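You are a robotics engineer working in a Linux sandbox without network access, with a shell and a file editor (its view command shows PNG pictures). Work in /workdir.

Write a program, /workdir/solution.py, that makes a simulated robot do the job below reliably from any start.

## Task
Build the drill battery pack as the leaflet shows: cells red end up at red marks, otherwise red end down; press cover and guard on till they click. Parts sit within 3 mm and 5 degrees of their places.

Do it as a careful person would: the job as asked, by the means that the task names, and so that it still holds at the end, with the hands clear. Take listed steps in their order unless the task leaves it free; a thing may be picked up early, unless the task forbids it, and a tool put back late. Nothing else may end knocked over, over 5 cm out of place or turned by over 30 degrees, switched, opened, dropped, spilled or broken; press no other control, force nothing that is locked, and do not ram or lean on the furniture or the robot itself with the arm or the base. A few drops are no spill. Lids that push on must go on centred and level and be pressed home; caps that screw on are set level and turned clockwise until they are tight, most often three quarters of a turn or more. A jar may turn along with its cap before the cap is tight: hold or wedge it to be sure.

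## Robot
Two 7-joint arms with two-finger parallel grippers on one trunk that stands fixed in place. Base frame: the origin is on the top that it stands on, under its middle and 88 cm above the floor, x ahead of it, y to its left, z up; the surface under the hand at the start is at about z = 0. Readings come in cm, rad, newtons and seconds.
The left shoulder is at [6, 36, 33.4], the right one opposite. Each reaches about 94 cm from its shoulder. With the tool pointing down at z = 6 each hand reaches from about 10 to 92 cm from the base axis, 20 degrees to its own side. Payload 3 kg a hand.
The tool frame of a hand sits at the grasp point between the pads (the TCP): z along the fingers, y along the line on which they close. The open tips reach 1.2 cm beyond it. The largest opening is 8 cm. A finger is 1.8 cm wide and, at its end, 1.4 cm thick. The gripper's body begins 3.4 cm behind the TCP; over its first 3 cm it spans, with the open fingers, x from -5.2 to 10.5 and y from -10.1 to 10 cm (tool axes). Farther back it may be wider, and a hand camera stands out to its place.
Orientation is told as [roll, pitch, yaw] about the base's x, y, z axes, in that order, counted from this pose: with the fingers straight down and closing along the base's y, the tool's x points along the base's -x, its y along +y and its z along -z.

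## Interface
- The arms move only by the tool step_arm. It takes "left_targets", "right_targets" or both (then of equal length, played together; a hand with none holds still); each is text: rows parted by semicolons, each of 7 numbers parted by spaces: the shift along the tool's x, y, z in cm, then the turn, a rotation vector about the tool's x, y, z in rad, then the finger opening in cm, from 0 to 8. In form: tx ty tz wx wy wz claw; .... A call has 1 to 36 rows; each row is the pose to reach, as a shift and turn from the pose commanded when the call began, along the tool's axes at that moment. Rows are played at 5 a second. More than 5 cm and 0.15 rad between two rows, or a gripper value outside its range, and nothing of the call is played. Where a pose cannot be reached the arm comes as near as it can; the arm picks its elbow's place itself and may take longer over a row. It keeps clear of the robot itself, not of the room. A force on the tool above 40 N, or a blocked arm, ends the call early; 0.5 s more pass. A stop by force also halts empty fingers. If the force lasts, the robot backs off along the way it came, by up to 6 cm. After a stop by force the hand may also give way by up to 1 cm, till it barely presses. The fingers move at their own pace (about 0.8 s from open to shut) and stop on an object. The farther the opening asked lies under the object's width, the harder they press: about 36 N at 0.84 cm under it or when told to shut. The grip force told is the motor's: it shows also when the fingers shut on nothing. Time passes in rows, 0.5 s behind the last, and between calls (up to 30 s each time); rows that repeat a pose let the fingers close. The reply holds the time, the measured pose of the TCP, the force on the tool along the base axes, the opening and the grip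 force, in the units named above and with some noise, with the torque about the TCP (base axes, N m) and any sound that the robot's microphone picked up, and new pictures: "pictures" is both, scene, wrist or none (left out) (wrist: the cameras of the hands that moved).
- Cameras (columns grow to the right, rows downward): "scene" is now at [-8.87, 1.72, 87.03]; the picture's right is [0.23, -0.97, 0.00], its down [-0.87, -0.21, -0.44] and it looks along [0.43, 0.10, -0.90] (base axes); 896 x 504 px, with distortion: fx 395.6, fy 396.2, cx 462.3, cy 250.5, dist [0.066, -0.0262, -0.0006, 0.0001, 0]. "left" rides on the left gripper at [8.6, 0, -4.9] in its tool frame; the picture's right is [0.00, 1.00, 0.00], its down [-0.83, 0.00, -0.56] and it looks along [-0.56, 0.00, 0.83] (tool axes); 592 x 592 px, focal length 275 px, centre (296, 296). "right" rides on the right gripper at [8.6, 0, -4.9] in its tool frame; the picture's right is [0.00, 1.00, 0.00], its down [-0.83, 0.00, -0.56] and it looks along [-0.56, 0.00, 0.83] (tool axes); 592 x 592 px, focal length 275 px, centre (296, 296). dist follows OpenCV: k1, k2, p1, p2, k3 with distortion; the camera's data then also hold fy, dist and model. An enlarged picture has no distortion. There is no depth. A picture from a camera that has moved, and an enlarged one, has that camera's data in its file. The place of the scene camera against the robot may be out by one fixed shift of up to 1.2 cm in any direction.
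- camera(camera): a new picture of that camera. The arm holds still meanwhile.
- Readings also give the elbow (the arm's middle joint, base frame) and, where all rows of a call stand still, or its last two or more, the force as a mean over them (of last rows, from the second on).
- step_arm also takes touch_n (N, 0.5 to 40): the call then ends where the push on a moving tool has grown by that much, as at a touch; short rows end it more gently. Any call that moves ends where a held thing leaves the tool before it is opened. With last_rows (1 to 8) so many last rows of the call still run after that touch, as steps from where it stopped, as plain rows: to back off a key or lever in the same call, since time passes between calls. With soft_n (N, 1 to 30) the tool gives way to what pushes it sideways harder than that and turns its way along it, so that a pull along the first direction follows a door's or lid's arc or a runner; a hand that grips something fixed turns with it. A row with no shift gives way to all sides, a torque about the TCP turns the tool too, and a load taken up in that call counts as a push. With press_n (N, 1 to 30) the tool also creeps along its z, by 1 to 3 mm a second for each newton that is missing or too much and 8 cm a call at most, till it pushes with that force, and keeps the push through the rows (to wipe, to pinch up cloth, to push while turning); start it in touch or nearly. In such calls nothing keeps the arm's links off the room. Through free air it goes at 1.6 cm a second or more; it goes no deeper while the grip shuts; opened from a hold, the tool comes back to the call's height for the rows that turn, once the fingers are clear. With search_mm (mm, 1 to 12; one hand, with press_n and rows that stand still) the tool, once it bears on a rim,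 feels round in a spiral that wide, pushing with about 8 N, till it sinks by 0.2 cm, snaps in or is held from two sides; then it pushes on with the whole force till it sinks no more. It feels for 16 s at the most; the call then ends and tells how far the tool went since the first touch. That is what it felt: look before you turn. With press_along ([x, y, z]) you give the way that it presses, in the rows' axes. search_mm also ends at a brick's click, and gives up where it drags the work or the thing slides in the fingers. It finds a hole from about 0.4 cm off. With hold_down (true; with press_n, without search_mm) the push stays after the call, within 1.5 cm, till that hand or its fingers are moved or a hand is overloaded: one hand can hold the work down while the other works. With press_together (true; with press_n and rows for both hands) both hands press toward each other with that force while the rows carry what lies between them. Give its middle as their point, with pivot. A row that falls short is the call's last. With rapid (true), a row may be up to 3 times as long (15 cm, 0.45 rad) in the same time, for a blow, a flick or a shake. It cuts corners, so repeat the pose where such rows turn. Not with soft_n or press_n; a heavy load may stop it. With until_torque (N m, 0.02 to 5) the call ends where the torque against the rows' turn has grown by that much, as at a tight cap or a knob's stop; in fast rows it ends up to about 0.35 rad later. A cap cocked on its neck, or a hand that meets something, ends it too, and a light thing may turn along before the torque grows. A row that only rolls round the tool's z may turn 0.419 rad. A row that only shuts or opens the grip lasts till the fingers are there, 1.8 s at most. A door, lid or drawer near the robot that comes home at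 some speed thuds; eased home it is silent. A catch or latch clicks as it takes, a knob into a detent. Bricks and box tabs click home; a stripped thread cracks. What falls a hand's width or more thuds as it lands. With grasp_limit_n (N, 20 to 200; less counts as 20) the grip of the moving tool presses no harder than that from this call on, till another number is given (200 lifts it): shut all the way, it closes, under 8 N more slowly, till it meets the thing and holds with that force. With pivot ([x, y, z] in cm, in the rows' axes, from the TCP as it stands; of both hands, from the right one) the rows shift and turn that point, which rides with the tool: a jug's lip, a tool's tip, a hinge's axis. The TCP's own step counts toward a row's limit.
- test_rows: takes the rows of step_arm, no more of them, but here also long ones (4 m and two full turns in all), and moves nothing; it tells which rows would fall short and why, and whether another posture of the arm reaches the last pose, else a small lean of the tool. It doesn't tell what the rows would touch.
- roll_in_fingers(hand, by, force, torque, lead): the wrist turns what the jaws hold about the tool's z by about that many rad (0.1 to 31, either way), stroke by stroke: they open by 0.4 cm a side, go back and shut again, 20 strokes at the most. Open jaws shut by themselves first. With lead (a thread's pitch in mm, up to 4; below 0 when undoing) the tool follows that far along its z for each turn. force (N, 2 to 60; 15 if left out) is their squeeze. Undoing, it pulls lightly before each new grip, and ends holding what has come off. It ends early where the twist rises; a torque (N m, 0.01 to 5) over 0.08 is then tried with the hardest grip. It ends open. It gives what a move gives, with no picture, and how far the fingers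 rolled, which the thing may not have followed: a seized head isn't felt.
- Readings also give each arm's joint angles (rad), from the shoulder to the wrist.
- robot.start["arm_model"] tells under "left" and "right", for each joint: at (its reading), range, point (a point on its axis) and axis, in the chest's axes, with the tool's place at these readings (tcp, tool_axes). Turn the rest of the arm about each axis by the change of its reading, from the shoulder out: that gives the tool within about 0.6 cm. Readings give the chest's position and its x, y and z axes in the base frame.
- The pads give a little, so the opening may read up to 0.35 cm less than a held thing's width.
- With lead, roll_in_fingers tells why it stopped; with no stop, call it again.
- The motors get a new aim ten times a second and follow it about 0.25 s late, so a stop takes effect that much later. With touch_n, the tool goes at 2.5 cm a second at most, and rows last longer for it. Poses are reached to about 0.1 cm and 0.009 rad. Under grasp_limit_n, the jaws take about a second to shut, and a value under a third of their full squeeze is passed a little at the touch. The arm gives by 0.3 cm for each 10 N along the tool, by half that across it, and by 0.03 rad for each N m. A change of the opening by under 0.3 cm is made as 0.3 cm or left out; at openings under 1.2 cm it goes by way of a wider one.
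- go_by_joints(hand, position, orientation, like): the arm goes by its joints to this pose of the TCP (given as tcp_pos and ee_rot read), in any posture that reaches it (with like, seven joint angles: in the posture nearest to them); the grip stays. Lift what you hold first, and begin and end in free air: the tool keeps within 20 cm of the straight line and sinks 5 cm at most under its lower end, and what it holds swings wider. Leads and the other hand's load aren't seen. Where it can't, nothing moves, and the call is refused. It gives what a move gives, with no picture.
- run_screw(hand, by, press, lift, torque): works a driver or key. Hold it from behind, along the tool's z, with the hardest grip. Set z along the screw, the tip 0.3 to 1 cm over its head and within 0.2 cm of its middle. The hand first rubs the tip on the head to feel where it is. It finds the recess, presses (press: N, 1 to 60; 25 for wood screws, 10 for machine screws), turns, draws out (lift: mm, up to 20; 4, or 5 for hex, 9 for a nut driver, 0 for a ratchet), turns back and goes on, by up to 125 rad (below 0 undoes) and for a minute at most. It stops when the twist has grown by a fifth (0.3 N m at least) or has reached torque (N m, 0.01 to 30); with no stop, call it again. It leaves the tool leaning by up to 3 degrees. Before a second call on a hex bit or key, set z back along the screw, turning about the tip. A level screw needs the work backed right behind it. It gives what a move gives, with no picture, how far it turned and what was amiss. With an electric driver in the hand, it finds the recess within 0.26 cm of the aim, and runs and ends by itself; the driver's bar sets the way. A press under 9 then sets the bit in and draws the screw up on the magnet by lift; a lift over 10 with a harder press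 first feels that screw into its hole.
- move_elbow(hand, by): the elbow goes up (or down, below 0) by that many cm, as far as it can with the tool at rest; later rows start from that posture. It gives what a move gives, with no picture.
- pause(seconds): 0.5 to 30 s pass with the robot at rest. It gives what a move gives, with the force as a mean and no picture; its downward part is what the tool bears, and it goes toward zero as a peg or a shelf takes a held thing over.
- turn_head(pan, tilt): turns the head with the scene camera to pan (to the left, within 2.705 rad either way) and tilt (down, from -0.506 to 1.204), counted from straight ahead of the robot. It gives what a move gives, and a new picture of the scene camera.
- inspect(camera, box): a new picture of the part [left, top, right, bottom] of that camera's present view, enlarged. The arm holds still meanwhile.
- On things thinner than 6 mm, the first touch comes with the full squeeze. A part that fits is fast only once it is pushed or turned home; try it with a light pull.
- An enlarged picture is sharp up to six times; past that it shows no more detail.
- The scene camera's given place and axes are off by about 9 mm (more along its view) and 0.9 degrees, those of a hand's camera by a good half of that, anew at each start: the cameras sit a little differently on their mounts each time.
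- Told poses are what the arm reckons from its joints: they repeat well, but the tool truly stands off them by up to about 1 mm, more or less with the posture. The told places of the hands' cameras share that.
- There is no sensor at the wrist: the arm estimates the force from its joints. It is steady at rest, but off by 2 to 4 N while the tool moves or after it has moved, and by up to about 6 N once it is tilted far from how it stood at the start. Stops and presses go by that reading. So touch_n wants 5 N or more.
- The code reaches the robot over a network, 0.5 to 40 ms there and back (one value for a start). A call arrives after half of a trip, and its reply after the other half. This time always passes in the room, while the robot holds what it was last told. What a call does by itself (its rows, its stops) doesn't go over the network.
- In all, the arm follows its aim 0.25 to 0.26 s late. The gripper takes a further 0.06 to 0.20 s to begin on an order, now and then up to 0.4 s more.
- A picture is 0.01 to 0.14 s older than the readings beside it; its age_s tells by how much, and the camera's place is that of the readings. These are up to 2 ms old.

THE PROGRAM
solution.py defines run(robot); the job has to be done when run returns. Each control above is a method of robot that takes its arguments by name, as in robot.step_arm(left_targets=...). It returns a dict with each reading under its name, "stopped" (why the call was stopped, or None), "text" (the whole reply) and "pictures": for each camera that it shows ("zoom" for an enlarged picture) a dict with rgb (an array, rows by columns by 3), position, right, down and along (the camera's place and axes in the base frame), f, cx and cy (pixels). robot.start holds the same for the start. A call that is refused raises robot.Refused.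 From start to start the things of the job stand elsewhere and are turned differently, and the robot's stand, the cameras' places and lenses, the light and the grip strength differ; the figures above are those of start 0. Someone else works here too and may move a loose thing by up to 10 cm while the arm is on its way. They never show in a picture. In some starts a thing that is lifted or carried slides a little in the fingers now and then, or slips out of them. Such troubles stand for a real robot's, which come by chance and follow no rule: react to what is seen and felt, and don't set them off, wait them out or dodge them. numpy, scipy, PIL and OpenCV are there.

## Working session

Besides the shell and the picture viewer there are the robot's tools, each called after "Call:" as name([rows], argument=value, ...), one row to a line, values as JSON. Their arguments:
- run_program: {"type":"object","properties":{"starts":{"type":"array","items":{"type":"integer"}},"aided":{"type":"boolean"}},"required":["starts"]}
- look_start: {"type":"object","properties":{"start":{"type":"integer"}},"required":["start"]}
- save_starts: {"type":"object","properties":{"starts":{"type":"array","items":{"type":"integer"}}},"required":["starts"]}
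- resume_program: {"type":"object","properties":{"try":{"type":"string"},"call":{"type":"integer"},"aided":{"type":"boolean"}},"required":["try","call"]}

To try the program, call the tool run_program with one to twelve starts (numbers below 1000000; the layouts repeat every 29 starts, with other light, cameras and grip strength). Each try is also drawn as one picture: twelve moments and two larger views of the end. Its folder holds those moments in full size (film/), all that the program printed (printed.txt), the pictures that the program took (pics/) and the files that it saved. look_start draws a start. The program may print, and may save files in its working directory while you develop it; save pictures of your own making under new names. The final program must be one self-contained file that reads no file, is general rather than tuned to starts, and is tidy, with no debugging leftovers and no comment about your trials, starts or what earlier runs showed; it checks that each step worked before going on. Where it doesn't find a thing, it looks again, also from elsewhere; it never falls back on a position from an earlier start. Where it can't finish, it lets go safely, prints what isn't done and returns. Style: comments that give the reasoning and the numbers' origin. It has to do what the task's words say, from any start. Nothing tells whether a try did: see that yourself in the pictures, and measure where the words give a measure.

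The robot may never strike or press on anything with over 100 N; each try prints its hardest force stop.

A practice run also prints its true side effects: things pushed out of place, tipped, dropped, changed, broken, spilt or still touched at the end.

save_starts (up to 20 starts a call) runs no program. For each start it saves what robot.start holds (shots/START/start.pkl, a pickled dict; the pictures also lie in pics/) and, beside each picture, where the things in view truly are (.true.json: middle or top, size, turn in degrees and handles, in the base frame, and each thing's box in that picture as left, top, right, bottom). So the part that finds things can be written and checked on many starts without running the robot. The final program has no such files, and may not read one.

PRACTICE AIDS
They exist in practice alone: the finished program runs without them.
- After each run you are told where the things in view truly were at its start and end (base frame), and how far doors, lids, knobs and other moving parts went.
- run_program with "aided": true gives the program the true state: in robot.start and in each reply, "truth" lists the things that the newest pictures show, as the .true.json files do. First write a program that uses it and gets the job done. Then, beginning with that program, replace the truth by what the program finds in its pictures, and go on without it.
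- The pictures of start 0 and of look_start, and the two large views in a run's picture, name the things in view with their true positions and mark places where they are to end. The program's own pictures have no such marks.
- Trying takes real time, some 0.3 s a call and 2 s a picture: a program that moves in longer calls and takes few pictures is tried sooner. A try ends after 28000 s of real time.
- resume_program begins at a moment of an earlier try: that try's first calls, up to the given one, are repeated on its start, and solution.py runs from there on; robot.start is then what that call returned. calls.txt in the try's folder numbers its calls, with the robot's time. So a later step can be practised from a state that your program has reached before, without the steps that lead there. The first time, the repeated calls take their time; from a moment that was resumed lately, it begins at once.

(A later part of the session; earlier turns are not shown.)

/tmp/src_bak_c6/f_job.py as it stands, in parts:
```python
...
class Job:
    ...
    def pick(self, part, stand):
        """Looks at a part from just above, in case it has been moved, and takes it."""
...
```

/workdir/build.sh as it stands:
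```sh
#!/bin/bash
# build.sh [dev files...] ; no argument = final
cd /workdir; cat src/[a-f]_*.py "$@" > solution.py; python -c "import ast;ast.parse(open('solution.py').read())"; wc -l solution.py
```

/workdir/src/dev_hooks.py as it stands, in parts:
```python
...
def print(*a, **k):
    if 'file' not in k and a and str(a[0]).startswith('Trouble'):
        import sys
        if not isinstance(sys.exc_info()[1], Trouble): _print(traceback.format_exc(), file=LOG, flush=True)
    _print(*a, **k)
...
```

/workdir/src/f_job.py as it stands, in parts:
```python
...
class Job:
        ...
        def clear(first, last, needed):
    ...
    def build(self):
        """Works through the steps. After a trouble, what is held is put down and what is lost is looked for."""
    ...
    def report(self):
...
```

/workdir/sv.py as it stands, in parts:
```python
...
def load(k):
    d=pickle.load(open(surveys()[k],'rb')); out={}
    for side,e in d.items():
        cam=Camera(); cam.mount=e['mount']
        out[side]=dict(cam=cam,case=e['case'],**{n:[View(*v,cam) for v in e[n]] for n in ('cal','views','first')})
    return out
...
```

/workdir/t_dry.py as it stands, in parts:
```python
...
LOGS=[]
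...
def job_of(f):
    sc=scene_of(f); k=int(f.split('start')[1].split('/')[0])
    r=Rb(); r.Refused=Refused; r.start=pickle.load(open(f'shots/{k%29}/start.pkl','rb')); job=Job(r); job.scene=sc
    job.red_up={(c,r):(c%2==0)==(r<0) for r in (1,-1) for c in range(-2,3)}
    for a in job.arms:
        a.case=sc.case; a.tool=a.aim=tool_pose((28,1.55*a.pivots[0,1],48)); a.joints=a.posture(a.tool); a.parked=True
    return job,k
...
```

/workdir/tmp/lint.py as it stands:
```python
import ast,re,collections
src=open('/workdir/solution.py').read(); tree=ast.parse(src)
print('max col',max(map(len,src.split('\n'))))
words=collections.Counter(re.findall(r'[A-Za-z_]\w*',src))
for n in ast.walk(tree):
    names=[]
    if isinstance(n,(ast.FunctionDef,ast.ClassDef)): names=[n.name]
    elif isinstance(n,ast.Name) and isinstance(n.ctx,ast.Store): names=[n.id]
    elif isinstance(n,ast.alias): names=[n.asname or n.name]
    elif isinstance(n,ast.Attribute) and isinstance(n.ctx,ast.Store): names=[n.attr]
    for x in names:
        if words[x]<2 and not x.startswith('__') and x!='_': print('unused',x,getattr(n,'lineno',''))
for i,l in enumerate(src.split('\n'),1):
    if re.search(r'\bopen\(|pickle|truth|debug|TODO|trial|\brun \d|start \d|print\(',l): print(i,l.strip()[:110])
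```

```bash
cd /workdir; cat t_dry.py; cat t_meet.py | head -20; ls tmp/st
```

```text
# kinematic dry run of the whole job on a stored state: finds travel troubles. t_dry.py [-v] statepkl|K ...
from t_meet import *
exec(open('/workdir/src/f_job.py').read())
V='-v' in sys.argv
LOGS=[]
def say(*a):
    LOGS.append(' '.join(map(str,a)))
    if V: print(*a,flush=True)
class Refused(Exception): pass
def fglide(s,*goals,pace=3.0,hold=0,**o):
    for row in s.rows(goals,max(pace,3)):
        q=s.postures(row)
        if not len(q): say('   glide short',s.side,row[:3,3].round(1)); s.reply={'stopped':None,'text':''}; return False
        s.joints=q[np.argmin(((q-s.joints)**2).sum(1)+0.02*s.strain(q))]; s.tool=s.aim=row
    s.opening=s.hold.width if s.load else s.grip
    s.reply={'stopped':None,'text':''}; return True
def fswing(s,goal,j):
    s.tool=s.aim=goal; s.joints=j; s.reply={'stopped':None,'text':''}; s.nsw=getattr(s,'nsw',0)+1
    if V: print('    swing',s.side[0],goal[:3,3].round(1),j.round(1))
    return True
Arm.glide,Arm.swing=fglide,fswing
Arm.can_glide=lambda s,*g: all(len(s.postures(x)) for x in g)
Arm.look=lambda s,*a: None
def fpush(s,*a,**k): s.clicks+=1
Arm.push=fpush
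Scene.refit=lambda s,view,part:(part.frame,1.0)
Scene.carve=lambda s,v: None
Job.find_held=lambda s,a,b: True
Job.confirm=lambda s,a,p: None
Job.check_cells=lambda s: (s.visit(s.right,TOP_VIEW,s.right.case[:2,3]) or say('  no top view'),[])[1]
Job.look_again=lambda s,f: None
def fgrasp(s,arm,part,hold): arm.load,arm.hold,arm.first_hold=part,hold,hold; arm.opening=hold.width
Job.grasp=fgrasp
_ti=Trouble.__init__
def _t(s,*a): say('  TROUBLE',*a,CUR.get('goal','')); Exception.__init__(s,*a)
Trouble.__init__=_t
CUR={}
_tv=Job.travel
def tv(s,arm,goal,joints=None):
    CUR['goal']='from %s to %s z%s x%s %s'%(arm.aim[:3,3].round(1),goal[:3,3].round(1),goal[:3,2].round(2),goal[:3,0].round(2),None if joints is None else joints.round(1)); CUR['a']=(s,arm,goal,joints)
    n=getattr(arm,'nsw',0); _tv(s,arm,goal,joints); CUR['hub']=CUR.get('hub',0)+(getattr(arm,'nsw',0)-n>1)
Job.travel=tv
_fe=Job.fetch
def fe(s,r):
    if V: print(' route %.1f'%r.cost,r.part.kind,r.part.frame[:3,3].round(1),r.pick.arm.side,r.place.arm.side)
    return _fe(s,r)
Job.fetch=fe
def job_of(f):
    sc=scene_of(f); k=int(f.split('start')[1].split('/')[0])
    r=Rb(); r.Refused=Refused; r.start=pickle.load(open(f'shots/{k%29}/start.pkl','rb')); job=Job(r); job.scene=sc
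    job.red_up={(c,r):(c%2==0)==(r<0) for r in (1,-1) for c in range(-2,3)}
    for a in job.arms:
        a.case=sc.case; a.tool=a.aim=tool_pose((28,1.55*a.pivots[0,1],48)); a.joints=a.posture(a.tool); a.parked=True
    return job,k
if __name__=='__main__':
    import builtins
    for f in [a for a in sys.argv[1:] if a!='-v']:
        if f.isdigit(): f=f'tmp/st/start{f}/state.pkl'
        job,k=job_of(f); LOGS.clear(); CUR.clear(); t0=time.time()
        P=builtins.print; builtins.print=lambda *a,**kw: None if str(a[0]).startswith('Trouble:') else P(*a,**kw)
        job.build(); builtins.print=P
        print(f,k%29,job.report(),'%.0fs'%(time.time()-t0),'hubs',CUR.get('hub'),flush=True)
        if not V and LOGS: print('\n'.join(LOGS[:8]),flush=True)
from sv import *
class Rb: pass
def arms_for(k):
    r=Rb(); r.start=pickle.load(open(f'shots/{k%29}/start.pkl','rb')); return Arm(r,'right'),Arm(r,'left')
def scene_of(f):
    st=pickle.load(open(f,'rb')); sc=Scene(st['arms'][0]['case']); sc.others=np.pad(st['others'],((0,sc.shape[0]-len(st['others'])),(0,0)),'edge'); sc.parts=[Part(*p) for p in st['parts']]; sc.packed={k:Part(*p) for k,p in st['done'].items()}; return sc
if __name__=='__main__':
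  R,L=arms_for(17); sc=scene_of('runs/016_start17/state039.pkl')
  print(L.low,L.high,R.low,R.high)
  L.hold=cell_hold(False); L.aim=tool_pose((41.8,43.5,4.7),np.radians(-106))
  hub=tool_pose((34,16.2,38)); q0=L.posture(hub)
  for g,t in meetings(L,R,Chart(sc))[:8]:
    path=np.linspace(q0,g.joints,20); T=L.forward(path)[0]
    print('%.1f %.1f'%(g.cost,t.cost),g.joints.round(1),t.joints.round(1),'x',g.tool[:3,0].round(1),'z',g.tool[:3,2].round(1),'minz %.1f'%T[:,2,3].min(),Rotation.from_matrix(g.tool[:3,:3]@DOWN).as_euler('xyz').round(2))
start0
start113
start118
start119
start124
start136
start178
start179
start180
start185
start186
start189
start190
start191
start199
start2
start206
start266
start287
start30
start306
start310
start32
start34
start35
start351
start36
start37
start38
start39
start40
start42
start43
start48
start49
start51
start52
start55
start56
start57
start60
start84
start89
```

```bash
cd /workdir && cat sv.py | head -20; cat > t_cmp.py <<'E'
# routes chosen in a dry run (compact), to compare versions
from t_dry import *
import builtins
for f in sys.argv[1:]:
    job,k=job_of(f'tmp/st/start{f}/state.pkl'); LOGS.clear(); t0=time.time(); R=[]
    f0=job.fetch; job.fetch=lambda r:(R.append('%s%.1f%s'%(r.part.kind[:2],r.cost,'E'*(r.part.kind=='cell' and r.pick.hold.width>4))),f0(r))[1]
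    P=builtins.print; builtins.print=lambda *a,**kw: None if str(a[0]).startswith('Trouble:') else P(*a,**kw)
    job.build(); builtins.print=P
    print(f,k%29,job.report(),'%.0fs'%(time.time()-t0),' '.join(R),LOGS[:2],flush=True)
E
python - <<'E'
import pickle,glob
for f in sorted(glob.glob('/workdir/tmp/st/start*/state.pkl'),key=lambda f:int(f.split('start')[1].split('/')[0])%29):
    k=int(f.split('start')[1].split('/')[0]); st=pickle.load(open(f,'rb'))
    L=[fr[:2,3].round(0).tolist() for kd,fr in st['parts'] if kd=='cell' and abs(fr[2,2])<.5]
    if L: print(k,k%29,L,len(st['done']))
E
```

```text
import pickle,glob,sys,time,os
exec(''.join(open(f).read() for f in sorted(glob.glob('/workdir/src/[a-e]_*.py'))))
from mont import mont
np.set_printoptions(precision=3,suppress=True,linewidth=200)
NOM=pose(CAMERA_PLACE,CAMERA_AXES)
def surveys():
    out={}
    for f in sorted(glob.glob('/workdir/runs/*/survey.pkl')):
        if int(f.split('/')[-2][:3])>=13: out[int(f.split('start')[-1].split('/')[0])]=f
    return out
def load(k):
    d=pickle.load(open(surveys()[k],'rb')); out={}
    for side,e in d.items():
        cam=Camera(); cam.mount=e['mount']
        out[side]=dict(cam=cam,case=e['case'],**{n:[View(*v,cam) for v in e[n]] for n in ('cal','views','first')})
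    return out
def draw(v,kind,frame,k=2,col=(0,255,255),im=None):
    if im is None: im=cv2.resize(v.raw,None,fx=k,fy=k,interpolation=cv2.INTER_CUBIC)
    for p,_,_ in outline_of(kind,apply(inverse(frame),v.frame[:3,3]),v.focal):
        for u in (v.project(apply(frame,p))+.5)*k:
0 0 [[32.0, 51.0], [47.0, 39.0]] 0
60 2 [[47.0, 46.0], [46.0, 15.0]] 0
89 2 [[47.0, 46.0], [46.0, 15.0]] 0
2 2 [[47.0, 46.0], [46.0, 15.0]] 0
118 2 [[47.0, 46.0], [46.0, 15.0]] 0
351 3 [[59.0, 39.0]] 9
36 7 [[46.0, 19.0]] 0
37 8 [[47.0, 37.0], [29.0, 47.0]] 0
124 8 [[29.0, 47.0], [47.0, 37.0]] 0
38 9 [[38.0, 51.0]] 0
39 10 [[31.0, 41.0], [46.0, 13.0]] 0
40 11 [[35.0, 47.0]] 0
185 11 [[34.0, 47.0]] 0
186 12 [[46.0, 41.0]] 0
42 13 [[30.0, 51.0], [37.0, 51.0]] 0
43 14 [[46.0, 42.0]] 0
189 15 [[46.0, 42.0]] 0
306 16 [[52.0, 51.0]] 9
48 19 [[37.0, 52.0]] 0
310 20 [[46.0, 25.0]] 9
49 20 [[46.0, 41.0], [46.0, 24.0]] 0
136 20 [[46.0, 24.0], [46.0, 41.0]] 0
199 25 [[45.0, 18.0]] 9
55 26 [[45.0, 15.0]] 0
287 26 [[45.0, 15.0]] 0
84 26 [[45.0, 15.0]] 0
113 26 [[45.0, 15.0]] 0
```

```bash
cd /workdir && (timeout 500 python t_cmp.py 2 60 118 36 37 38 39 40 186 42 310 & timeout 500 python t_cmp.py 55 287 84 113 0 43 189 48 49 136 199; wait) 2>&1 | cut -c1-250
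```

```text
2 2 The pack is built. 112s ce11.2 ce0.6 ce0.3 ce0.2 ce0.4 ce2.1 ce2.1 ce3.4 ce8.2 ce15.4 ce9.3 pl2.9 co1.5 gu7.0 []
55 26 The pack is built. 131s ce11.4 ce0.5 ce0.3 ce0.2 ce0.4 ce1.7 ce1.4 ce2.6 ce4.2 ce6.8 ce4.9 gu6.8 pl2.1 co1.7 gu2.2 []
60 2 The pack is built. 103s ce11.5 ce0.6 ce0.3 ce0.2 ce0.4 ce2.0 ce2.0 ce3.5 ce8.0 ce9.8 ce9.4 pl2.9 co1.0 gu6.3 []
287 26 The pack is built. 148s ce11.4 ce0.5 ce0.3 ce0.3 ce0.4 ce1.7 ce1.9 ce2.0 ce3.2 ce5.6 ce4.0 gu7.0 pl2.4 co1.8 gu2.5 ['  TROUBLE the right hand has no clear way from [ 28.  -55.8  48. ] to [38.  -8.4 30. ] z[-0.  1. -0.] x[0. 0. 1.] [ 0.3 -0.3  
118 2 The pack is built. 85s ce11.0 ce0.5 ce0.2 ce0.2 ce0.5 ce2.1 ce2.0 ce2.6 ce6.9 ce12.5 ce9.3 pl2.9 co1.0 gu6.3 []
36 7 The pack is built. 32s ce0.6 ce0.4 ce0.4 ce0.3 ce1.0 ce0.7 ce0.8 ce2.6 ce4.3 ce4.5 pl6.5 co1.4 gu4.2 []
37 8 The pack is built. 58s ce13.8 ce0.6 ce0.4 ce0.3 ce0.2 ce1.1 ce0.8 ce1.0 ce2.7 ce5.9 ce5.0 pl4.1 co1.7 gu2.6 []
84 26 The pack is built. 139s ce11.4 ce0.5 ce0.3 ce0.2 ce0.4 ce1.7 ce1.1 ce2.1 ce4.1 ce5.8 ce4.5 gu6.7 pl2.5 co1.7 gu2.2 []
38 9 The pack is built. 35s ce0.5 ce0.5 ce0.3 ce0.3 ce2.1 ce0.9 ce3.5 ce3.3 ce6.5 ce8.8 pl4.4 co1.0 gu4.8 gu1.9 []
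39 10 The pack is built. 36s ce0.5 ce0.4 ce0.4 ce0.3 ce0.5 ce1.1 ce1.8 ce3.0 ce5.3 ce6.6 ce6.5 pl1.4 co1.7 gu2.9 []
40 11 The pack is built. 34s ce0.5 ce0.4 ce0.3 ce0.2 ce1.1 ce1.1 ce1.9 ce2.7 ce5.2 ce9.9 pl1.9 co1.5 gu4.0 []
```

```bash
cd /workdir && ./build.sh && python tmp/lint.py; awk 'length>120' solution.py | wc -l; cp solution.py bak/final_B.py; mkdir -p bak/src_B && cp src/[a-f]_*.py bak/src_B/; grep -n "open(\|pickle\|truth\|log(" solution.py | head; diff bak/final_A.py solution.py | grep -c '^[<>]'
```

```text
2102 solution.py
max col 120
2072 print(f'Trouble: {trouble}.')
2085 print(f'Trouble: {trouble}.')
2102 print(job.report())
0
204:        return -np.diff(np.log(cv2.blur(self.raw * self.camera.balance, (2, 2)) + 6), axis=2)
37
```

Call:
run_program(starts=[355,356,357,358,359,360,361,362,363,364,365,366])

```text
start 355: the program ran to its end; ended at 1030 s after 550 calls; force stops 0; side effects: none; picture: runs/052_start355/film.png
truly, at the start (base frame, cm): pack cell middle [32.3, 34.8, 3.1], turned -90.0 degrees; pack cell middle [32.3, 29.6, 3.1], turned 90.0 degrees; pack cell middle [32.3, 24.4, 3.1], turned -90.0 degrees; pack cell middle [32.3, 19.2, 3.1], turned -90.0 degrees; pack cell middle [32.3, 14.0, 3.1], turned 90.0 degrees; pack cell middle [38.5, 34.8, 3.1], turned -90.0 degrees; pack cell middle [38.5, 29.6, 3.1], turned -90.0 degrees; pack cell middle [38.5, 24.4, 3.1], turned 90.0 degrees; pack cell middle [38.5, 19.2, 3.1], turned 90.0 degrees; pack cell middle [46.0, 19.4, 1.1], turned 93.0 degrees; link plate middle [20.0, -15.0, 3.1], turned 158.0 degrees; pack cover middle [39.0, -17.6, 4.5], turned 92.0 degrees; contact guard middle [24.2, 17.0, 1.7], turned 2.0 degrees; hydraulic press ram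 middle [57.0, 62.0, 26.8], slid to 0.0 (shut 0.0, open 7.0); tire inflator plug middle [69.7, 5.0, 20.0], turned -90.0 degrees; tire inflator air chuck middle [54.0, -8.0, 14.3], turned -90.0 degrees
truly, at the end (base frame, cm): pack cell middle [25.8, 3.1, 3.5], turned -55.0 degrees; pack cell middle [10.4, 26.9, 1.1], turned -166.0 degrees; pack cell middle [25.8, 5.7, 3.5], turned -33.0 degrees; pack cell middle [29.9, 5.7, 3.5], turned -6.0 degrees; pack cell middle [29.9, 8.4, 3.5], turned 49.0 degrees; pack cell middle [25.8, 8.3, 3.5], turned 21.0 degrees; pack cell middle [29.9, 0.4, 3.5], turned -11.0 degrees; pack cell middle [29.9, -2.2, 3.5], turned 56.0 degrees; pack cell middle [29.9, 3.0, 3.5], turned 92.0 degrees; pack cell middle [25.7, 0.4, 3.5], turned 11.0 degrees; link plate middle [20.0, -15.0, 3.1], turned 158.0 degrees; pack cover middle [39.0, -17.6, 4.5], turned 92.0 degrees; contact guard middle [24.2, 17.0, 1.7], turned 2.0 degrees; arbor press lever middle [59.9, -47.3, 35.0], turned to -0.0 degrees (shut 0.0, open 110.0); hydraulic press ram middle [57.0, 62.0, 26.8], slid to 0.0 (shut 0.0, open 7.0); battery pack leaflet middle [23.2, 65.8, 13.3], turned -58.0 degrees
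truly, parts that move: hydraulic press ram slides from 0 (shut) to 70 (open) mm: 0 at the start, 0 to 0 on the way, 0 at the end; tire inflator pressure dial turns from 0 (shut) to 120 (open) degrees: 0 at the start, 0 to 0 on the way, 0 at the end; arbor press lever turns from 0 (shut) to 110 (open) degrees: -0 at the start, -0 to -0 on the way, -0 at the end; tire inflator start button slides from 0 (shut) to 4 (open) mm: -0 at the start, -0 to -0 on the way, -0 at the end; locks drawer slides from 0 (shut) to 352 (open) mm: 0 at the start, 0 to 0 on the way, 0 at the end; hydraulic press pump lever turns from 0 (shut) to 40 (open) degrees: -0 at the start, -0 to -0 on the way, -0 at the end
Trouble: the cell slipped out of the right hand.
Trouble: the cell slipped out of the right hand.
Trouble: no hand can take the cell.
Trouble: no hand can take the cell.
Trouble: the cell slipped out of the right hand.
Trouble: the right hand did not get above the cell.
Trouble: the right hand has no clear way.
Trouble: the right hand has no clear way.
Trouble: the right hand has no clear way.
Trouble: the right hand has no clear way.
Not done: 1 of the cells, the plate, the cover, the guard.

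start 356: the program ran to its end; ended at 599 s after 351 calls; force stops 0; side effects: none; picture: runs/052_start356/film.png
truly, at the start (base frame, cm): pack cell middle [28.9, 46.5, 1.1], turned 1.0 degrees; pack cell middle [32.3, 34.6, 3.1], turned 90.0 degrees; pack cell middle [28.5, 26.4, 3.1], turned 23.0 degrees; pack cell middle [32.3, 24.2, 3.1], turned -90.0 degrees; pack cell middle [32.3, 19.0, 3.1], turned 90.0 degrees; pack cell middle [38.9, 44.2, 2.2], turned -10.0 degrees; pack cell middle [46.6, 36.6, 1.1], turned -90.0 degrees; pack cell middle [38.5, 29.4, 3.1], turned 90.0 degrees; pack cell middle [38.5, 24.2, 3.1], turned 90.0 degrees; pack cell middle [37.4, 13.2, 3.1], turned 35.0 degrees; link plate middle [22.2, -16.4, 3.2], turned 140.0 degrees; pack cover middle [37.4, -14.2, 4.5], turned -90.0 degrees; contact guard middle [27.7, -3.7, 1.7], turned -178.0 degrees; tire inflator plug middle [69.7, 10.0, 20.0], turned -90.0 degrees; tire inflator air chuck middle [54.0, -3.0, 14.3], turned -90.0 degrees; hydraulic press ram middle [57.0, 67.0, 26.8], slid to 0.0 (shut 0.0, open 7.0)
truly, at the end (base frame, cm): link plate middle [27.9, 7.9, 7.8], turned -90.0 degrees; pack cover middle [27.9, 8.0, 5.7], turned -90.0 degrees; contact guard middle [27.9, 5.4, 10.1], turned -90.0 degrees; arbor press lever middle [59.9, -42.3, 35.0], turned to -0.0 degrees (shut 0.0, open 110.0); hydraulic press ram middle [57.0, 67.0, 26.8], slid to 0.0 (shut 0.0, open 7.0); battery pack leaflet middle [20.9, 70.0, 13.3], turned -58.0 degrees; arbor press ram middle [65.0, -49.0, 24.8], slid to -0.0 (shut 0.0, open 6.0)
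truly, parts that move: hydraulic press ram slides from 0 (shut) to 70 (open) mm: 0 at the start, 0 to 0 on the way, 0 at the end; tire inflator pressure dial turns from 0 (shut) to 120 (open) degrees: 0 at the start, 0 to 0 on the way, 0 at the end; tire inflator start button slides from 0 (shut) to 4 (open) mm: -0 at the start, -0 to -0 on the way, -0 at the end; measuring drawer slides from 0 (shut) to 352 (open) mm: 0 at the start, 0 to 0 on the way, 0 at the end; arbor press lever turns from 0 (shut) to 110 (open) degrees: -0 at the start, -0 to -0 on the way, -0 at the end; arbor press ram slides from 0 (shut) to 60 (open) mm: -0 at the start, -0 to -0 on the way, -0 at the end
Trouble: the cell slipped out of the right hand.
Trouble: the cell slipped out of the right hand.
The pack is built.

start 357: the program ran to its end; ended at 634 s after 332 calls; force stops 0; side effects: none; picture: runs/052_start357/film.png
truly, at the start (base frame, cm): pack cell middle [32.3, 44.8, 3.1], turned -90.0 degrees; pack cell middle [32.3, 39.6, 3.1], turned 90.0 degrees; pack cell middle [32.3, 34.4, 3.1], turned -90.0 degrees; pack cell middle [32.3, 29.2, 3.1], turned -90.0 degrees; pack cell middle [32.3, 24.0, 3.1], turned 90.0 degrees; pack cell middle [38.0, 51.5, 1.1], turned 176.0 degrees; pack cell middle [38.5, 39.6, 3.1], turned -90.0 degrees; pack cell middle [38.5, 34.4, 3.1], turned 90.0 degrees; pack cell middle [38.5, 29.2, 3.1], turned 90.0 degrees; pack cell middle [34.9, 18.9, 3.1], turned -26.0 degrees; link plate middle [20.5, -10.9, 3.2], turned -122.0 degrees; pack cover middle [37.4, -9.2, 4.5], turned -90.0 degrees; contact guard middle [43.8, 39.3, 1.3], turned -91.0 degrees; tire inflator air chuck middle [54.0, 2.0, 14.3], turned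 -90.0 degrees; hydraulic press ram middle [57.0, 72.0, 26.8], slid to 0.0 (shut 0.0, open 7.0); tire inflator plug middle [69.7, 15.0, 20.0], turned -90.0 degrees
truly, at the end (base frame, cm): link plate middle [27.8, 13.0, 7.8], turned -90.0 degrees; pack cover middle [27.9, 13.0, 5.7], turned -90.0 degrees; contact guard middle [27.9, 10.4, 10.1], turned 90.0 degrees; arbor press lever middle [59.9, -37.3, 35.0], turned to -0.0 degrees (shut 0.0, open 110.0); hydraulic press ram middle [57.0, 72.0, 26.8], slid to 0.0 (shut 0.0, open 7.0); bench vise moving jaw middle [34.0, -73.4, 8.7], slid to 0.0 (shut -4.0, open 5.9)
truly, parts that move: hydraulic press ram slides from 0 (shut) to 70 (open) mm: 0 at the start, 0 to 0 on the way, 0 at the end; tire inflator start button slides from 0 (shut) to 4 (open) mm: -0 at the start, -0 to -0 on the way, -0 at the end; tire inflator pressure dial turns from 0 (shut) to 120 (open) degrees: 0 at the start, 0 to 0 on the way, 0 at the end; arbor press lever turns from 0 (shut) to 110 (open) degrees: -0 at the start, -0 to -0 on the way, -0 at the end; spanners drawer slides from 0 (shut) to 352 (open) mm: 0 at the start, 0 to 0 on the way, 0 at the end; bench vise moving jaw slides from -40 (shut) to 59 (open) mm: 0 at the start, 0 to 0 on the way, 0 at the end
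Trouble: the cell slipped out of the right hand.
The pack is built.

start 358: the program ran to its end; ended at 817 s after 423 calls; force stops 0; side effects: none; picture: runs/052_start358/film.png
truly, at the start (base frame, cm): pack cell middle [30.9, 41.5, 1.1], turned -1.0 degrees; pack cell middle [32.3, 29.6, 3.1], turned 90.0 degrees; pack cell middle [28.7, 23.4, 3.1], turned 93.0 degrees; pack cell middle [29.1, 18.0, 3.1], turned 67.0 degrees; pack cell middle [32.3, 14.0, 3.1], turned 90.0 degrees; pack cell middle [41.6, 35.7, 3.1], turned 53.0 degrees; pack cell middle [41.9, 31.4, 3.1], turned -115.0 degrees; pack cell middle [38.5, 24.4, 3.1], turned 90.0 degrees; pack cell middle [38.5, 19.2, 3.1], turned 90.0 degrees; pack cell middle [46.0, 13.5, 1.1], turned 90.0 degrees; link plate middle [23.9, -11.7, 3.2], turned 10.0 degrees; pack cover middle [40.2, -22.4, 4.5], turned 96.0 degrees; contact guard middle [41.9, -7.6, 1.7], turned -86.0 degrees; tire inflator plug middle [69.7, 5.0, 20.0], turned -90.0 degrees; tire inflator air chuck middle [54.0, -8.0, 14.3], turned -90.0 degrees; hydraulic press ram middle [57.0, 62.0, 26.8], slid to 0.0 (shut 0.0, open 7.0)
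truly, at the end (base frame, cm): link plate middle [27.8, 3.0, 7.8], turned -90.0 degrees; pack cover middle [27.8, 3.0, 5.7], turned -90.0 degrees; contact guard middle [27.8, 0.4, 10.1], turned -90.0 degrees; arbor press lever middle [60.0, -47.3, 35.0], turned to -0.0 degrees (shut 0.0, open 110.0); hydraulic press ram middle [57.0, 62.0, 26.8], slid to 0.0 (shut 0.0, open 7.0); battery pack leaflet middle [16.9, 68.6, 13.3], turned -66.0 degrees; arbor press ram middle [65.0, -54.0, 24.8], slid to -0.0 (shut 0.0, open 6.0); maple block middle [32.0, -54.0, 3.5], turned 100.0 degrees
truly, parts that move: hydraulic press ram slides from 0 (shut) to 70 (open) mm: 0 at the start, 0 to 0 on the way, 0 at the end; tire inflator start button slides from 0 (shut) to 4 (open) mm: -0 at the start, -0 to -0 on the way, -0 at the end; tire inflator pressure dial turns from 0 (shut) to 120 (open) degrees: 0 at the start, 0 to 0 on the way, 0 at the end; measuring drawer slides from 0 (shut) to 352 (open) mm: 0 at the start, 0 to 0 on the way, 0 at the end; arbor press lever turns from 0 (shut) to 110 (open) degrees: -0 at the start, -0 to -0 on the way, -0 at the end; arbor press ram slides from 0 (shut) to 60 (open) mm: -0 at the start, -0 to -0 on the way, -0 at the end
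Trouble: the cell slipped out of the right hand.
Trouble: the cell slipped out of the right hand.
Trouble: the cell slipped out of the right hand.
The pack is built.

start 359: the program ran to its end; ended at 519 s after 292 calls; force stops 0; side effects: none; picture: runs/052_start359/film.png
truly, at the start (base frame, cm): pack cell middle [34.5, 46.8, 1.1], turned -3.0 degrees; pack cell middle [32.3, 34.6, 3.1], turned 90.0 degrees; pack cell middle [28.6, 30.5, 3.1], turned -122.0 degrees; pack cell middle [32.3, 24.2, 3.1], turned -90.0 degrees; pack cell middle [32.3, 19.0, 3.1], turned 90.0 degrees; pack cell middle [38.5, 39.8, 3.1], turned -90.0 degrees; pack cell middle [38.5, 34.6, 3.1], turned -90.0 degrees; pack cell middle [38.5, 29.4, 3.1], turned 90.0 degrees; pack cell middle [38.5, 24.2, 3.1], turned 90.0 degrees; pack cell middle [36.1, 11.6, 3.1], turned -56.0 degrees; link plate middle [23.8, -11.6, 3.2], turned -107.0 degrees; pack cover middle [37.3, -13.3, 4.5], turned 98.0 degrees; contact guard middle [35.8, 0.7, 1.7], turned -9.0 degrees; tire inflator air chuck middle [54.0, -3.0, 14.3], turned -90.0 degrees; tire inflator plug middle [69.7, 10.0, 20.0], turned -90.0 degrees; tire inflator middle [53.8, 5.0, 8.2], turned -90.0 degrees
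truly, at the end (base frame, cm): link plate middle [27.8, 8.1, 7.8], turned -90.0 degrees; pack cover middle [27.8, 8.0, 5.7], turned -90.0 degrees; contact guard middle [27.8, 5.4, 10.1], turned -90.0 degrees; arbor press lever middle [59.9, -42.3, 35.0], turned to -0.0 degrees (shut 0.0, open 110.0); hydraulic press ram middle [57.0, 67.0, 26.8], slid to 0.0 (shut 0.0, open 7.0); battery pack leaflet middle [22.1, 73.2, 13.3], turned -66.0 degrees; arbor press ram middle [65.0, -49.0, 24.8], slid to -0.0 (shut 0.0, open 6.0)
truly, parts that move: tire inflator pressure dial turns from 0 (shut) to 120 (open) degrees: 0 at the start, 0 to 0 on the way, 0 at the end; tire inflator start button slides from 0 (shut) to 4 (open) mm: -0 at the start, -0 to -0 on the way, -0 at the end; hydraulic press ram slides from 0 (shut) to 70 (open) mm: 0 at the start, 0 to 0 on the way, 0 at the end; arbor press lever turns from 0 (shut) to 110 (open) degrees: -0 at the start, -0 to -0 on the way, -0 at the end; arbor press ram slides from 0 (shut) to 60 (open) mm: -0 at the start, -0 to -0 on the way, -0 at the end
Trouble: the cell is not where it was.
The pack is built.

start 360: the program ran to its end; ended at 565 s after 308 calls; force stops 0; side effects: none; picture: runs/052_start360/film.png
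truly, at the start (base frame, cm): pack cell middle [32.3, 44.8, 3.1], turned -90.0 degrees; pack cell middle [32.3, 39.6, 3.1], turned 90.0 degrees; pack cell middle [28.7, 34.5, 3.1], turned -150.0 degrees; pack cell middle [32.3, 29.2, 3.1], turned -90.0 degrees; pack cell middle [32.3, 24.0, 3.1], turned 90.0 degrees; pack cell middle [46.3, 41.4, 1.1], turned -90.0 degrees; pack cell middle [38.5, 39.6, 3.1], turned -90.0 degrees; pack cell middle [38.5, 34.4, 3.1], turned 90.0 degrees; pack cell middle [38.5, 29.2, 3.1], turned 90.0 degrees; pack cell middle [41.9, 16.5, 3.1], turned -66.0 degrees; link plate middle [19.6, -7.4, 3.2], turned -25.0 degrees; pack cover middle [37.4, -9.2, 4.5], turned -90.0 degrees; contact guard middle [36.3, 18.7, 1.7], turned -110.0 degrees; tire inflator air chuck middle [54.0, 2.0, 14.3], turned -90.0 degrees; tire inflator plug middle [69.7, 15.0, 20.0], turned -90.0 degrees; hydraulic press ram middle [57.0, 72.0, 26.8], slid to 0.0 (shut 0.0, open 7.0)
truly, at the end (base frame, cm): link plate middle [27.9, 13.1, 7.8], turned -90.0 degrees; pack cover middle [27.9, 13.0, 5.7], turned -90.0 degrees; contact guard middle [27.9, 10.4, 10.1], turned 90.0 degrees; arbor press lever middle [59.9, -37.3, 35.0], turned to -0.0 degrees (shut 0.0, open 110.0); hydraulic press ram middle [57.0, 72.0, 26.8], slid to 0.0 (shut 0.0, open 7.0); bench vise moving jaw middle [34.0, -73.4, 8.7], slid to 0.0 (shut -4.0, open 5.9)
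truly, parts that move: hydraulic press ram slides from 0 (shut) to 70 (open) mm: 0 at the start, 0 to 0 on the way, 0 at the end; tire inflator pressure dial turns from 0 (shut) to 120 (open) degrees: 0 at the start, 0 to 0 on the way, 0 at the end; arbor press lever turns from 0 (shut) to 110 (open) degrees: -0 at the start, -0 to -0 on the way, -0 at the end; tire inflator start button slides from 0 (shut) to 4 (open) mm: -0 at the start, -0 to -0 on the way, -0 at the end; bench vise moving jaw slides from -40 (shut) to 59 (open) mm: 0 at the start, 0 to 0 on the way, 0 at the end
The pack is built.

start 361: the program ran to its end; ended at 911 s after 451 calls; force stops 0; side effects: none; picture: runs/052_start361/film.png
truly, at the start (base frame, cm): pack cell middle [30.3, 51.2, 1.1], turned 0.0 degrees; pack cell middle [32.3, 39.6, 3.1], turned 90.0 degrees; pack cell middle [32.3, 34.4, 3.1], turned -90.0 degrees; pack cell middle [32.3, 29.2, 3.1], turned -90.0 degrees; pack cell middle [32.3, 24.0, 3.1], turned 90.0 degrees; pack cell middle [36.8, 51.5, 1.1], turned -1.0 degrees; pack cell middle [44.2, 40.6, 2.2], turned -47.0 degrees; pack cell middle [38.5, 34.4, 3.1], turned 90.0 degrees; pack cell middle [38.5, 29.2, 3.1], turned 90.0 degrees; pack cell middle [38.5, 24.0, 3.1], turned -90.0 degrees; link plate middle [23.5, -11.9, 3.2], turned 135.0 degrees; pack cover middle [37.4, -9.2, 4.5], turned -90.0 degrees; contact guard middle [42.9, 17.2, 1.7], turned -65.0 degrees; tire inflator plug middle [69.7, 15.0, 20.0], turned -90.0 degrees; tire inflator air chuck middle [54.0, 2.0, 14.3], turned -90.0 degrees; tire inflator middle [53.8, 10.0, 8.2], turned -90.0 degrees
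truly, at the end (base frame, cm): link plate middle [27.8, 13.0, 7.8], turned -90.0 degrees; pack cover middle [27.8, 13.1, 5.7], turned -90.0 degrees; contact guard middle [27.8, 10.5, 10.1], turned 90.0 degrees; arbor press lever middle [59.9, -37.3, 35.0], turned to -0.0 degrees (shut 0.0, open 110.0); hydraulic press ram middle [57.0, 72.0, 26.8], slid to 0.0 (shut 0.0, open 7.0); bench vise moving jaw middle [34.0, -73.4, 8.7], slid to 0.0 (shut -4.0, open 5.9)
truly, parts that move: tire inflator pressure dial turns from 0 (shut) to 120 (open) degrees: 0 at the start, 0 to 0 on the way, 0 at the end; tire inflator start button slides from 0 (shut) to 4 (open) mm: -0 at the start, -0 to -0 on the way, -0 at the end; arbor press lever turns from 0 (shut) to 110 (open) degrees: -0 at the start, -0 to -0 on the way, -0 at the end; hydraulic press ram slides from 0 (shut) to 70 (open) mm: 0 at the start, 0 to 0 on the way, 0 at the end; bench vise moving jaw slides from -40 (shut) to 59 (open) mm: 0 at the start, 0 to 0 on the way, 0 at the end; measuring drawer slides from 0 (shut) to 352 (open) mm: 0 at the start, 0 to 0 on the way, 0 at the end
Trouble: the cell slipped out of the right hand.
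Trouble: the cell slipped out of the right hand.
Trouble: the cell slipped out of the right hand.
The pack is built.

start 362: the program ran to its end; ended at 588 s after 311 calls; force stops 0; side effects: none; picture: runs/052_start362/film.png
truly, at the start (base frame, cm): pack cell middle [28.7, 49.4, 2.2], turned 60.0 degrees; pack cell middle [32.3, 39.6, 3.1], turned 90.0 degrees; pack cell middle [28.6, 33.6, 3.1], turned 131.0 degrees; pack cell middle [32.3, 29.2, 3.1], turned -90.0 degrees; pack cell middle [32.3, 24.0, 3.1], turned 90.0 degrees; pack cell middle [35.5, 48.9, 2.2], turned -100.0 degrees; pack cell middle [46.2, 42.5, 1.1], turned 88.0 degrees; pack cell middle [38.5, 34.4, 3.1], turned 90.0 degrees; pack cell middle [38.5, 29.2, 3.1], turned 90.0 degrees; pack cell middle [40.4, 18.5, 3.1], turned -55.0 degrees; link plate middle [19.4, -11.0, 3.0], turned -26.0 degrees; pack cover middle [37.4, -9.2, 4.5], turned -90.0 degrees; contact guard middle [20.3, 29.8, 1.6], turned 32.0 degrees; tire inflator air chuck middle [54.0, 2.0, 14.3], turned -90.0 degrees; tire inflator plug middle [69.7, 15.0, 20.0], turned -90.0 degrees; hydraulic press ram middle [57.0, 72.0, 26.8], slid to 0.0 (shut 0.0, open 7.0)
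truly, at the end (base frame, cm): link plate middle [27.8, 13.1, 7.8], turned -90.0 degrees; pack cover middle [27.8, 13.1, 5.7], turned -90.0 degrees; contact guard middle [27.8, 10.5, 10.1], turned 90.0 degrees; arbor press lever middle [59.9, -37.3, 35.0], turned to -0.0 degrees (shut 0.0, open 110.0); hydraulic press ram middle [57.0, 72.0, 26.8], slid to 0.0 (shut 0.0, open 7.0); bench vise moving jaw middle [34.0, -73.4, 8.7], slid to 0.0 (shut -4.0, open 5.9)
truly, parts that move: hydraulic press ram slides from 0 (shut) to 70 (open) mm: 0 at the start, 0 to 0 on the way, 0 at the end; tire inflator start button slides from 0 (shut) to 4 (open) mm: -0 at the start, -0 to -0 on the way, -0 at the end; arbor press lever turns from 0 (shut) to 110 (open) degrees: -0 at the start, -0 to -0 on the way, -0 at the end; tire inflator pressure dial turns from 0 (shut) to 120 (open) degrees: 0 at the start, 0 to 0 on the way, 0 at the end; measuring drawer slides from 0 (shut) to 352 (open) mm: 0 at the start, 0 to 0 on the way, 0 at the end; locks drawer slides from 0 (shut) to 352 (open) mm: 0 at the start, 0 to 0 on the way, 0 at the end; bench vise moving jaw slides from -40 (shut) to 59 (open) mm: 0 at the start, 0 to 0 on the way, 0 at the end
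The pack is built.

start 363: the program ran to its end; ended at 621 s after 337 calls; force stops 0; side effects: none; picture: runs/052_start363/film.png
truly, at the start (base frame, cm): pack cell middle [29.2, 43.8, 3.1], turned 1.0 degrees; pack cell middle [32.3, 39.6, 3.1], turned 90.0 degrees; pack cell middle [32.3, 34.4, 3.1], turned -90.0 degrees; pack cell middle [32.3, 29.2, 3.1], turned -90.0 degrees; pack cell middle [32.3, 24.0, 3.1], turned 90.0 degrees; pack cell middle [46.3, 41.7, 1.1], turned -91.0 degrees; pack cell middle [38.5, 39.6, 3.1], turned -90.0 degrees; pack cell middle [38.5, 34.4, 3.1], turned 90.0 degrees; pack cell middle [38.5, 29.2, 3.1], turned 90.0 degrees; pack cell middle [35.5, 13.6, 3.1], turned 178.0 degrees; link plate middle [21.9, -7.9, 3.2], turned 114.0 degrees; pack cover middle [36.1, -11.3, 4.5], turned -87.0 degrees; contact guard middle [22.8, 27.6, 1.7], turned -75.0 degrees; tire inflator air chuck middle [54.0, 2.0, 14.3], turned -90.0 degrees; tire inflator plug middle [69.7, 15.0, 20.0], turned -90.0 degrees; tire inflator middle [53.8, 10.0, 8.2], turned -90.0 degrees
truly, at the end (base frame, cm): link plate middle [27.8, 12.9, 7.8], turned -90.0 degrees; pack cover middle [27.8, 13.0, 5.7], turned -90.0 degrees; contact guard middle [27.8, 10.4, 10.1], turned -90.0 degrees; arbor press lever middle [59.9, -37.3, 35.0], turned to -0.0 degrees (shut 0.0, open 110.0); hydraulic press ram middle [57.0, 72.0, 26.8], slid to 0.0 (shut 0.0, open 7.0); bench vise moving jaw middle [34.0, -73.4, 8.7], slid to 0.0 (shut -4.0, open 5.9); battery pack leaflet middle [24.7, 73.9, 13.3], turned -70.0 degrees
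truly, parts that move: tire inflator start button slides from 0 (shut) to 4 (open) mm: -0 at the start, -0 to -0 on the way, -0 at the end; tire inflator pressure dial turns from 0 (shut) to 120 (open) degrees: 0 at the start, 0 to 0 on the way, 0 at the end; arbor press lever turns from 0 (shut) to 110 (open) degrees: -0 at the start, -0 to -0 on the way, -0 at the end; hydraulic press ram slides from 0 (shut) to 70 (open) mm: 0 at the start, 0 to 0 on the way, 0 at the end; bench vise moving jaw slides from -40 (shut) to 59 (open) mm: 0 at the start, 0 to 0 on the way, 0 at the end
Trouble: the cell is not where it was.
The pack is built.

start 364: the program ran to its end; ended at 477 s after 276 calls; force stops 0; side effects: none; picture: runs/052_start364/film.png
truly, at the start (base frame, cm): pack cell middle [32.3, 44.8, 3.1], turned -90.0 degrees; pack cell middle [32.3, 39.6, 3.1], turned 90.0 degrees; pack cell middle [32.3, 34.4, 3.1], turned -90.0 degrees; pack cell middle [32.3, 29.2, 3.1], turned -90.0 degrees; pack cell middle [32.3, 24.0, 3.1], turned 90.0 degrees; pack cell middle [30.3, 49.4, 2.2], turned -75.0 degrees; pack cell middle [38.5, 39.6, 3.1], turned -90.0 degrees; pack cell middle [38.5, 34.4, 3.1], turned 90.0 degrees; pack cell middle [38.5, 29.2, 3.1], turned 90.0 degrees; pack cell middle [39.9, 16.2, 3.1], turned 126.0 degrees; link plate middle [22.5, -16.1, 3.2], turned 126.0 degrees; pack cover middle [37.4, -9.2, 4.5], turned -90.0 degrees; contact guard middle [23.2, 0.3, 1.7], turned 170.0 degrees; tire inflator air chuck middle [54.0, 2.0, 14.3], turned -90.0 degrees; tire inflator plug middle [69.7, 15.0, 20.0], turned -90.0 degrees; tire inflator middle [53.8, 10.0, 8.2], turned -90.0 degrees
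truly, at the end (base frame, cm): link plate middle [27.8, 13.1, 7.8], turned -90.0 degrees; pack cover middle [27.8, 13.1, 5.7], turned -90.0 degrees; contact guard middle [27.8, 10.5, 10.1], turned -90.0 degrees; arbor press lever middle [59.9, -37.3, 35.0], turned to -0.0 degrees (shut 0.0, open 110.0); hydraulic press ram middle [57.0, 72.0, 26.8], slid to 0.0 (shut 0.0, open 7.0); bench vise moving jaw middle [34.0, -73.4, 8.7], slid to 0.0 (shut -4.0, open 5.9)
truly, parts that move: tire inflator pressure dial turns from 0 (shut) to 120 (open) degrees: 0 at the start, 0 to 0 on the way, 0 at the end; tire inflator start button slides from 0 (shut) to 4 (open) mm: -0 at the start, -0 to -0 on the way, -0 at the end; arbor press lever turns from 0 (shut) to 110 (open) degrees: -0 at the start, -0 to -0 on the way, -0 at the end; hydraulic press ram slides from 0 (shut) to 70 (open) mm: 0 at the start, 0 to 0 on the way, 0 at the end; measuring drawer slides from 0 (shut) to 352 (open) mm: 0 at the start, 0 to 0 on the way, 0 at the end; spanners drawer slides from 0 (shut) to 352 (open) mm: 0 at the start, 0 to 0 on the way, 0 at the end; bench vise moving jaw slides from -40 (shut) to 59 (open) mm: 0 at the start, 0 to 0 on the way, 0 at the end
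The pack is built.

start 365: the program ran to its end; ended at 553 s after 296 calls; force stops 0; side effects: none; picture: runs/052_start365/film.png
truly, at the start (base frame, cm): pack cell middle [28.2, 46.5, 3.1], turned 10.0 degrees; pack cell middle [32.3, 39.6, 3.1], turned 90.0 degrees; pack cell middle [28.3, 34.0, 3.1], turned 33.0 degrees; pack cell middle [29.0, 29.5, 3.1], turned 168.0 degrees; pack cell middle [32.3, 24.0, 3.1], turned 90.0 degrees; pack cell middle [41.8, 43.5, 3.1], turned -122.0 degrees; pack cell middle [44.5, 38.9, 2.2], turned 143.0 degrees; pack cell middle [38.5, 34.4, 3.1], turned 90.0 degrees; pack cell middle [38.5, 29.2, 3.1], turned 90.0 degrees; pack cell middle [35.7, 16.5, 3.1], turned -68.0 degrees; link plate middle [22.7, -7.6, 3.2], turned 167.0 degrees; pack cover middle [37.4, -9.2, 4.5], turned -90.0 degrees; contact guard middle [36.6, 5.9, 1.7], turned 156.0 degrees; tire inflator air chuck middle [54.0, 2.0, 14.3], turned -90.0 degrees; hydraulic press ram middle [57.0, 72.0, 26.8], slid to 0.0 (shut 0.0, open 7.0); ball pressurizer cap middle [65.0, 37.0, 22.8], turned 90.0 degrees
truly, at the end (base frame, cm): link plate middle [27.8, 13.0, 7.8], turned -90.0 degrees; pack cover middle [27.8, 13.0, 5.7], turned -90.0 degrees; contact guard middle [27.8, 10.4, 10.1], turned 90.0 degrees; arbor press lever middle [59.9, -37.3, 35.0], turned to -0.0 degrees (shut 0.0, open 110.0); hydraulic press ram middle [57.0, 72.0, 26.8], slid to 0.0 (shut 0.0, open 7.0); bench vise moving jaw middle [34.0, -73.4, 8.7], slid to 0.0 (shut -4.0, open 5.9); battery pack leaflet middle [21.6, 73.3, 13.3], turned -60.0 degrees
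truly, parts that move: hydraulic press ram slides from 0 (shut) to 70 (open) mm: 0 at the start, 0 to 0 on the way, 0 at the end; arbor press lever turns from 0 (shut) to 110 (open) degrees: -0 at the start, -0 to -0 on the way, -0 at the end; tire inflator pressure dial turns from 0 (shut) to 120 (open) degrees: 0 at the start, 0 to 0 on the way, 0 at the end; tire inflator start button slides from 0 (shut) to 4 (open) mm: -0 at the start, -0 to -0 on the way, -0 at the end; bench vise moving jaw slides from -40 (shut) to 59 (open) mm: 0 at the start, 0 to 0 on the way, 0 at the end
The pack is built.

start 366: the program ran to its end; ended at 616 s after 341 calls; force stops 0; side effects: none; picture: runs/052_start366/film.png
truly, at the start (base frame, cm): pack cell middle [28.6, 39.7, 3.1], turned -148.0 degrees; pack cell middle [32.3, 34.6, 3.1], turned 90.0 degrees; pack cell middle [28.6, 27.8, 3.1], turned -17.0 degrees; pack cell middle [32.3, 24.2, 3.1], turned -90.0 degrees; pack cell middle [32.3, 19.0, 3.1], turned 90.0 degrees; pack cell middle [41.9, 40.1, 3.1], turned 170.0 degrees; pack cell middle [46.5, 32.8, 1.1], turned 90.0 degrees; pack cell middle [38.5, 29.4, 3.1], turned 90.0 degrees; pack cell middle [38.5, 24.2, 3.1], turned 90.0 degrees; pack cell middle [40.6, 11.3, 3.1], turned 42.0 degrees; link plate middle [24.2, -12.8, 3.2], turned 54.0 degrees; pack cover middle [37.4, -14.2, 4.5], turned -90.0 degrees; contact guard middle [22.4, 32.2, 1.7], turned -159.0 degrees; tire inflator plug middle [69.7, 10.0, 20.0], turned -90.0 degrees; tire inflator air chuck middle [54.0, -3.0, 14.3], turned -90.0 degrees; hydraulic press ram middle [57.0, 67.0, 26.8], slid to 0.0 (shut 0.0, open 7.0)
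truly, at the end (base frame, cm): pack cell middle [29.9, 10.7, 3.4], turned -41.0 degrees; pack cell middle [30.0, 13.3, 3.4], turned 66.0 degrees; pack cell middle [30.0, 5.3, 3.4], turned 147.0 degrees; pack cell middle [30.0, 2.8, 3.4], turned 169.0 degrees; pack cell middle [29.9, 8.1, 3.4], turned 88.0 degrees; link plate middle [27.8, 8.0, 7.8], turned -90.0 degrees; pack cover middle [27.9, 8.0, 5.7], turned -90.0 degrees; contact guard middle [27.8, 5.4, 10.1], turned 90.0 degrees; arbor press lever middle [59.9, -42.3, 35.0], turned to -0.0 degrees (shut 0.0, open 110.0); hydraulic press ram middle [57.0, 67.0, 26.8], slid to 0.0 (shut 0.0, open 7.0); battery pack leaflet middle [23.1, 72.0, 13.3], turned -72.0 degrees; arbor press ram middle [65.0, -49.0, 24.8], slid to -0.0 (shut 0.0, open 6.0)
truly, parts that move: hydraulic press ram slides from 0 (shut) to 70 (open) mm: 0 at the start, 0 to 0 on the way, 0 at the end; tire inflator pressure dial turns from 0 (shut) to 120 (open) degrees: 0 at the start, 0 to 0 on the way, 0 at the end; tire inflator start button slides from 0 (shut) to 4 (open) mm: -0 at the start, -0 to -0 on the way, -0 at the end; arbor press lever turns from 0 (shut) to 110 (open) degrees: -0 at the start, -0 to -0 on the way, -0 at the end; arbor press ram slides from 0 (shut) to 60 (open) mm: -0 at the start, -0 to -0 on the way, -0 at the end
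Trouble: the cell is not where it was.
Trouble: the cell slipped out of the left hand.
The pack is built.
```

```bash
cd /workdir; ls runs/052_start355 runs/052_start355/film; tail -60 runs/052_start355/calls.txt | cut -c1-200
```

```text
runs/052_start355:
calls.txt
film
film.png
pics
printed.txt
solution.py

runs/052_start355/film:
00_0s.png
01_26s.png
02_89s.png
03_115s.png
04_152s.png
05_201s.png
06_268s.png
07_350s.png
08_446s.png
09_633s.png
10_828s.png
11_1030s.png
391 881.4 s step_arm
392 881.4 s test_rows
393 882.7 s step_arm
394 882.7 s test_rows
395 884.0 s step_arm
396 884.1 s test_rows
397 885.6 s step_arm
398 887.5 s go_by_joints
399 887.6 s test_rows
400 888.7 s step_arm
401 893.2 s go_by_joints
402 893.4 s test_rows
403 894.5 s step_arm
404 896.8 s go_by_joints
405 897.0 s test_rows
406 898.2 s step_arm
407 898.2 s test_rows
408 899.5 s step_arm
409 899.6 s test_rows
410 900.7 s step_arm
411 931.9 s go_by_joints
412 932.1 s test_rows
413 933.2 s step_arm
414 935.5 s go_by_joints
415 935.7 s test_rows
416 936.8 s step_arm
417 939.2 s go_by_joints
418 939.4 s test_rows
419 940.5 s step_arm
420 940.5 s test_rows
421 941.8 s step_arm
422 942.0 s test_rows
423 943.1 s step_arm
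424 973.7 s go_by_joints
425 973.9 s test_rows
426 975.0 s step_arm
427 977.3 s go_by_joints
428 977.4 s test_rows
429 978.5 s step_arm
430 980.9 s go_by_joints
431 981.0 s test_rows
432 982.3 s step_arm
433 982.3 s test_rows
434 983.6 s step_arm
435 983.7 s test_rows
436 984.9 s step_arm
437 1016.0 s go_by_joints
438 1016.1 s test_rows
439 1017.2 s step_arm
440 1019.6 s go_by_joints
441 1019.7 s test_rows
442 1020.8 s step_arm
443 1023.2 s go_by_joints
444 1023.4 s test_rows
445 1024.5 s step_arm
446 1024.5 s test_rows
447 1025.8 s step_arm
448 1025.9 s test_rows
449 1027.0 s step_arm
450 1030.2 s go_by_joints
```

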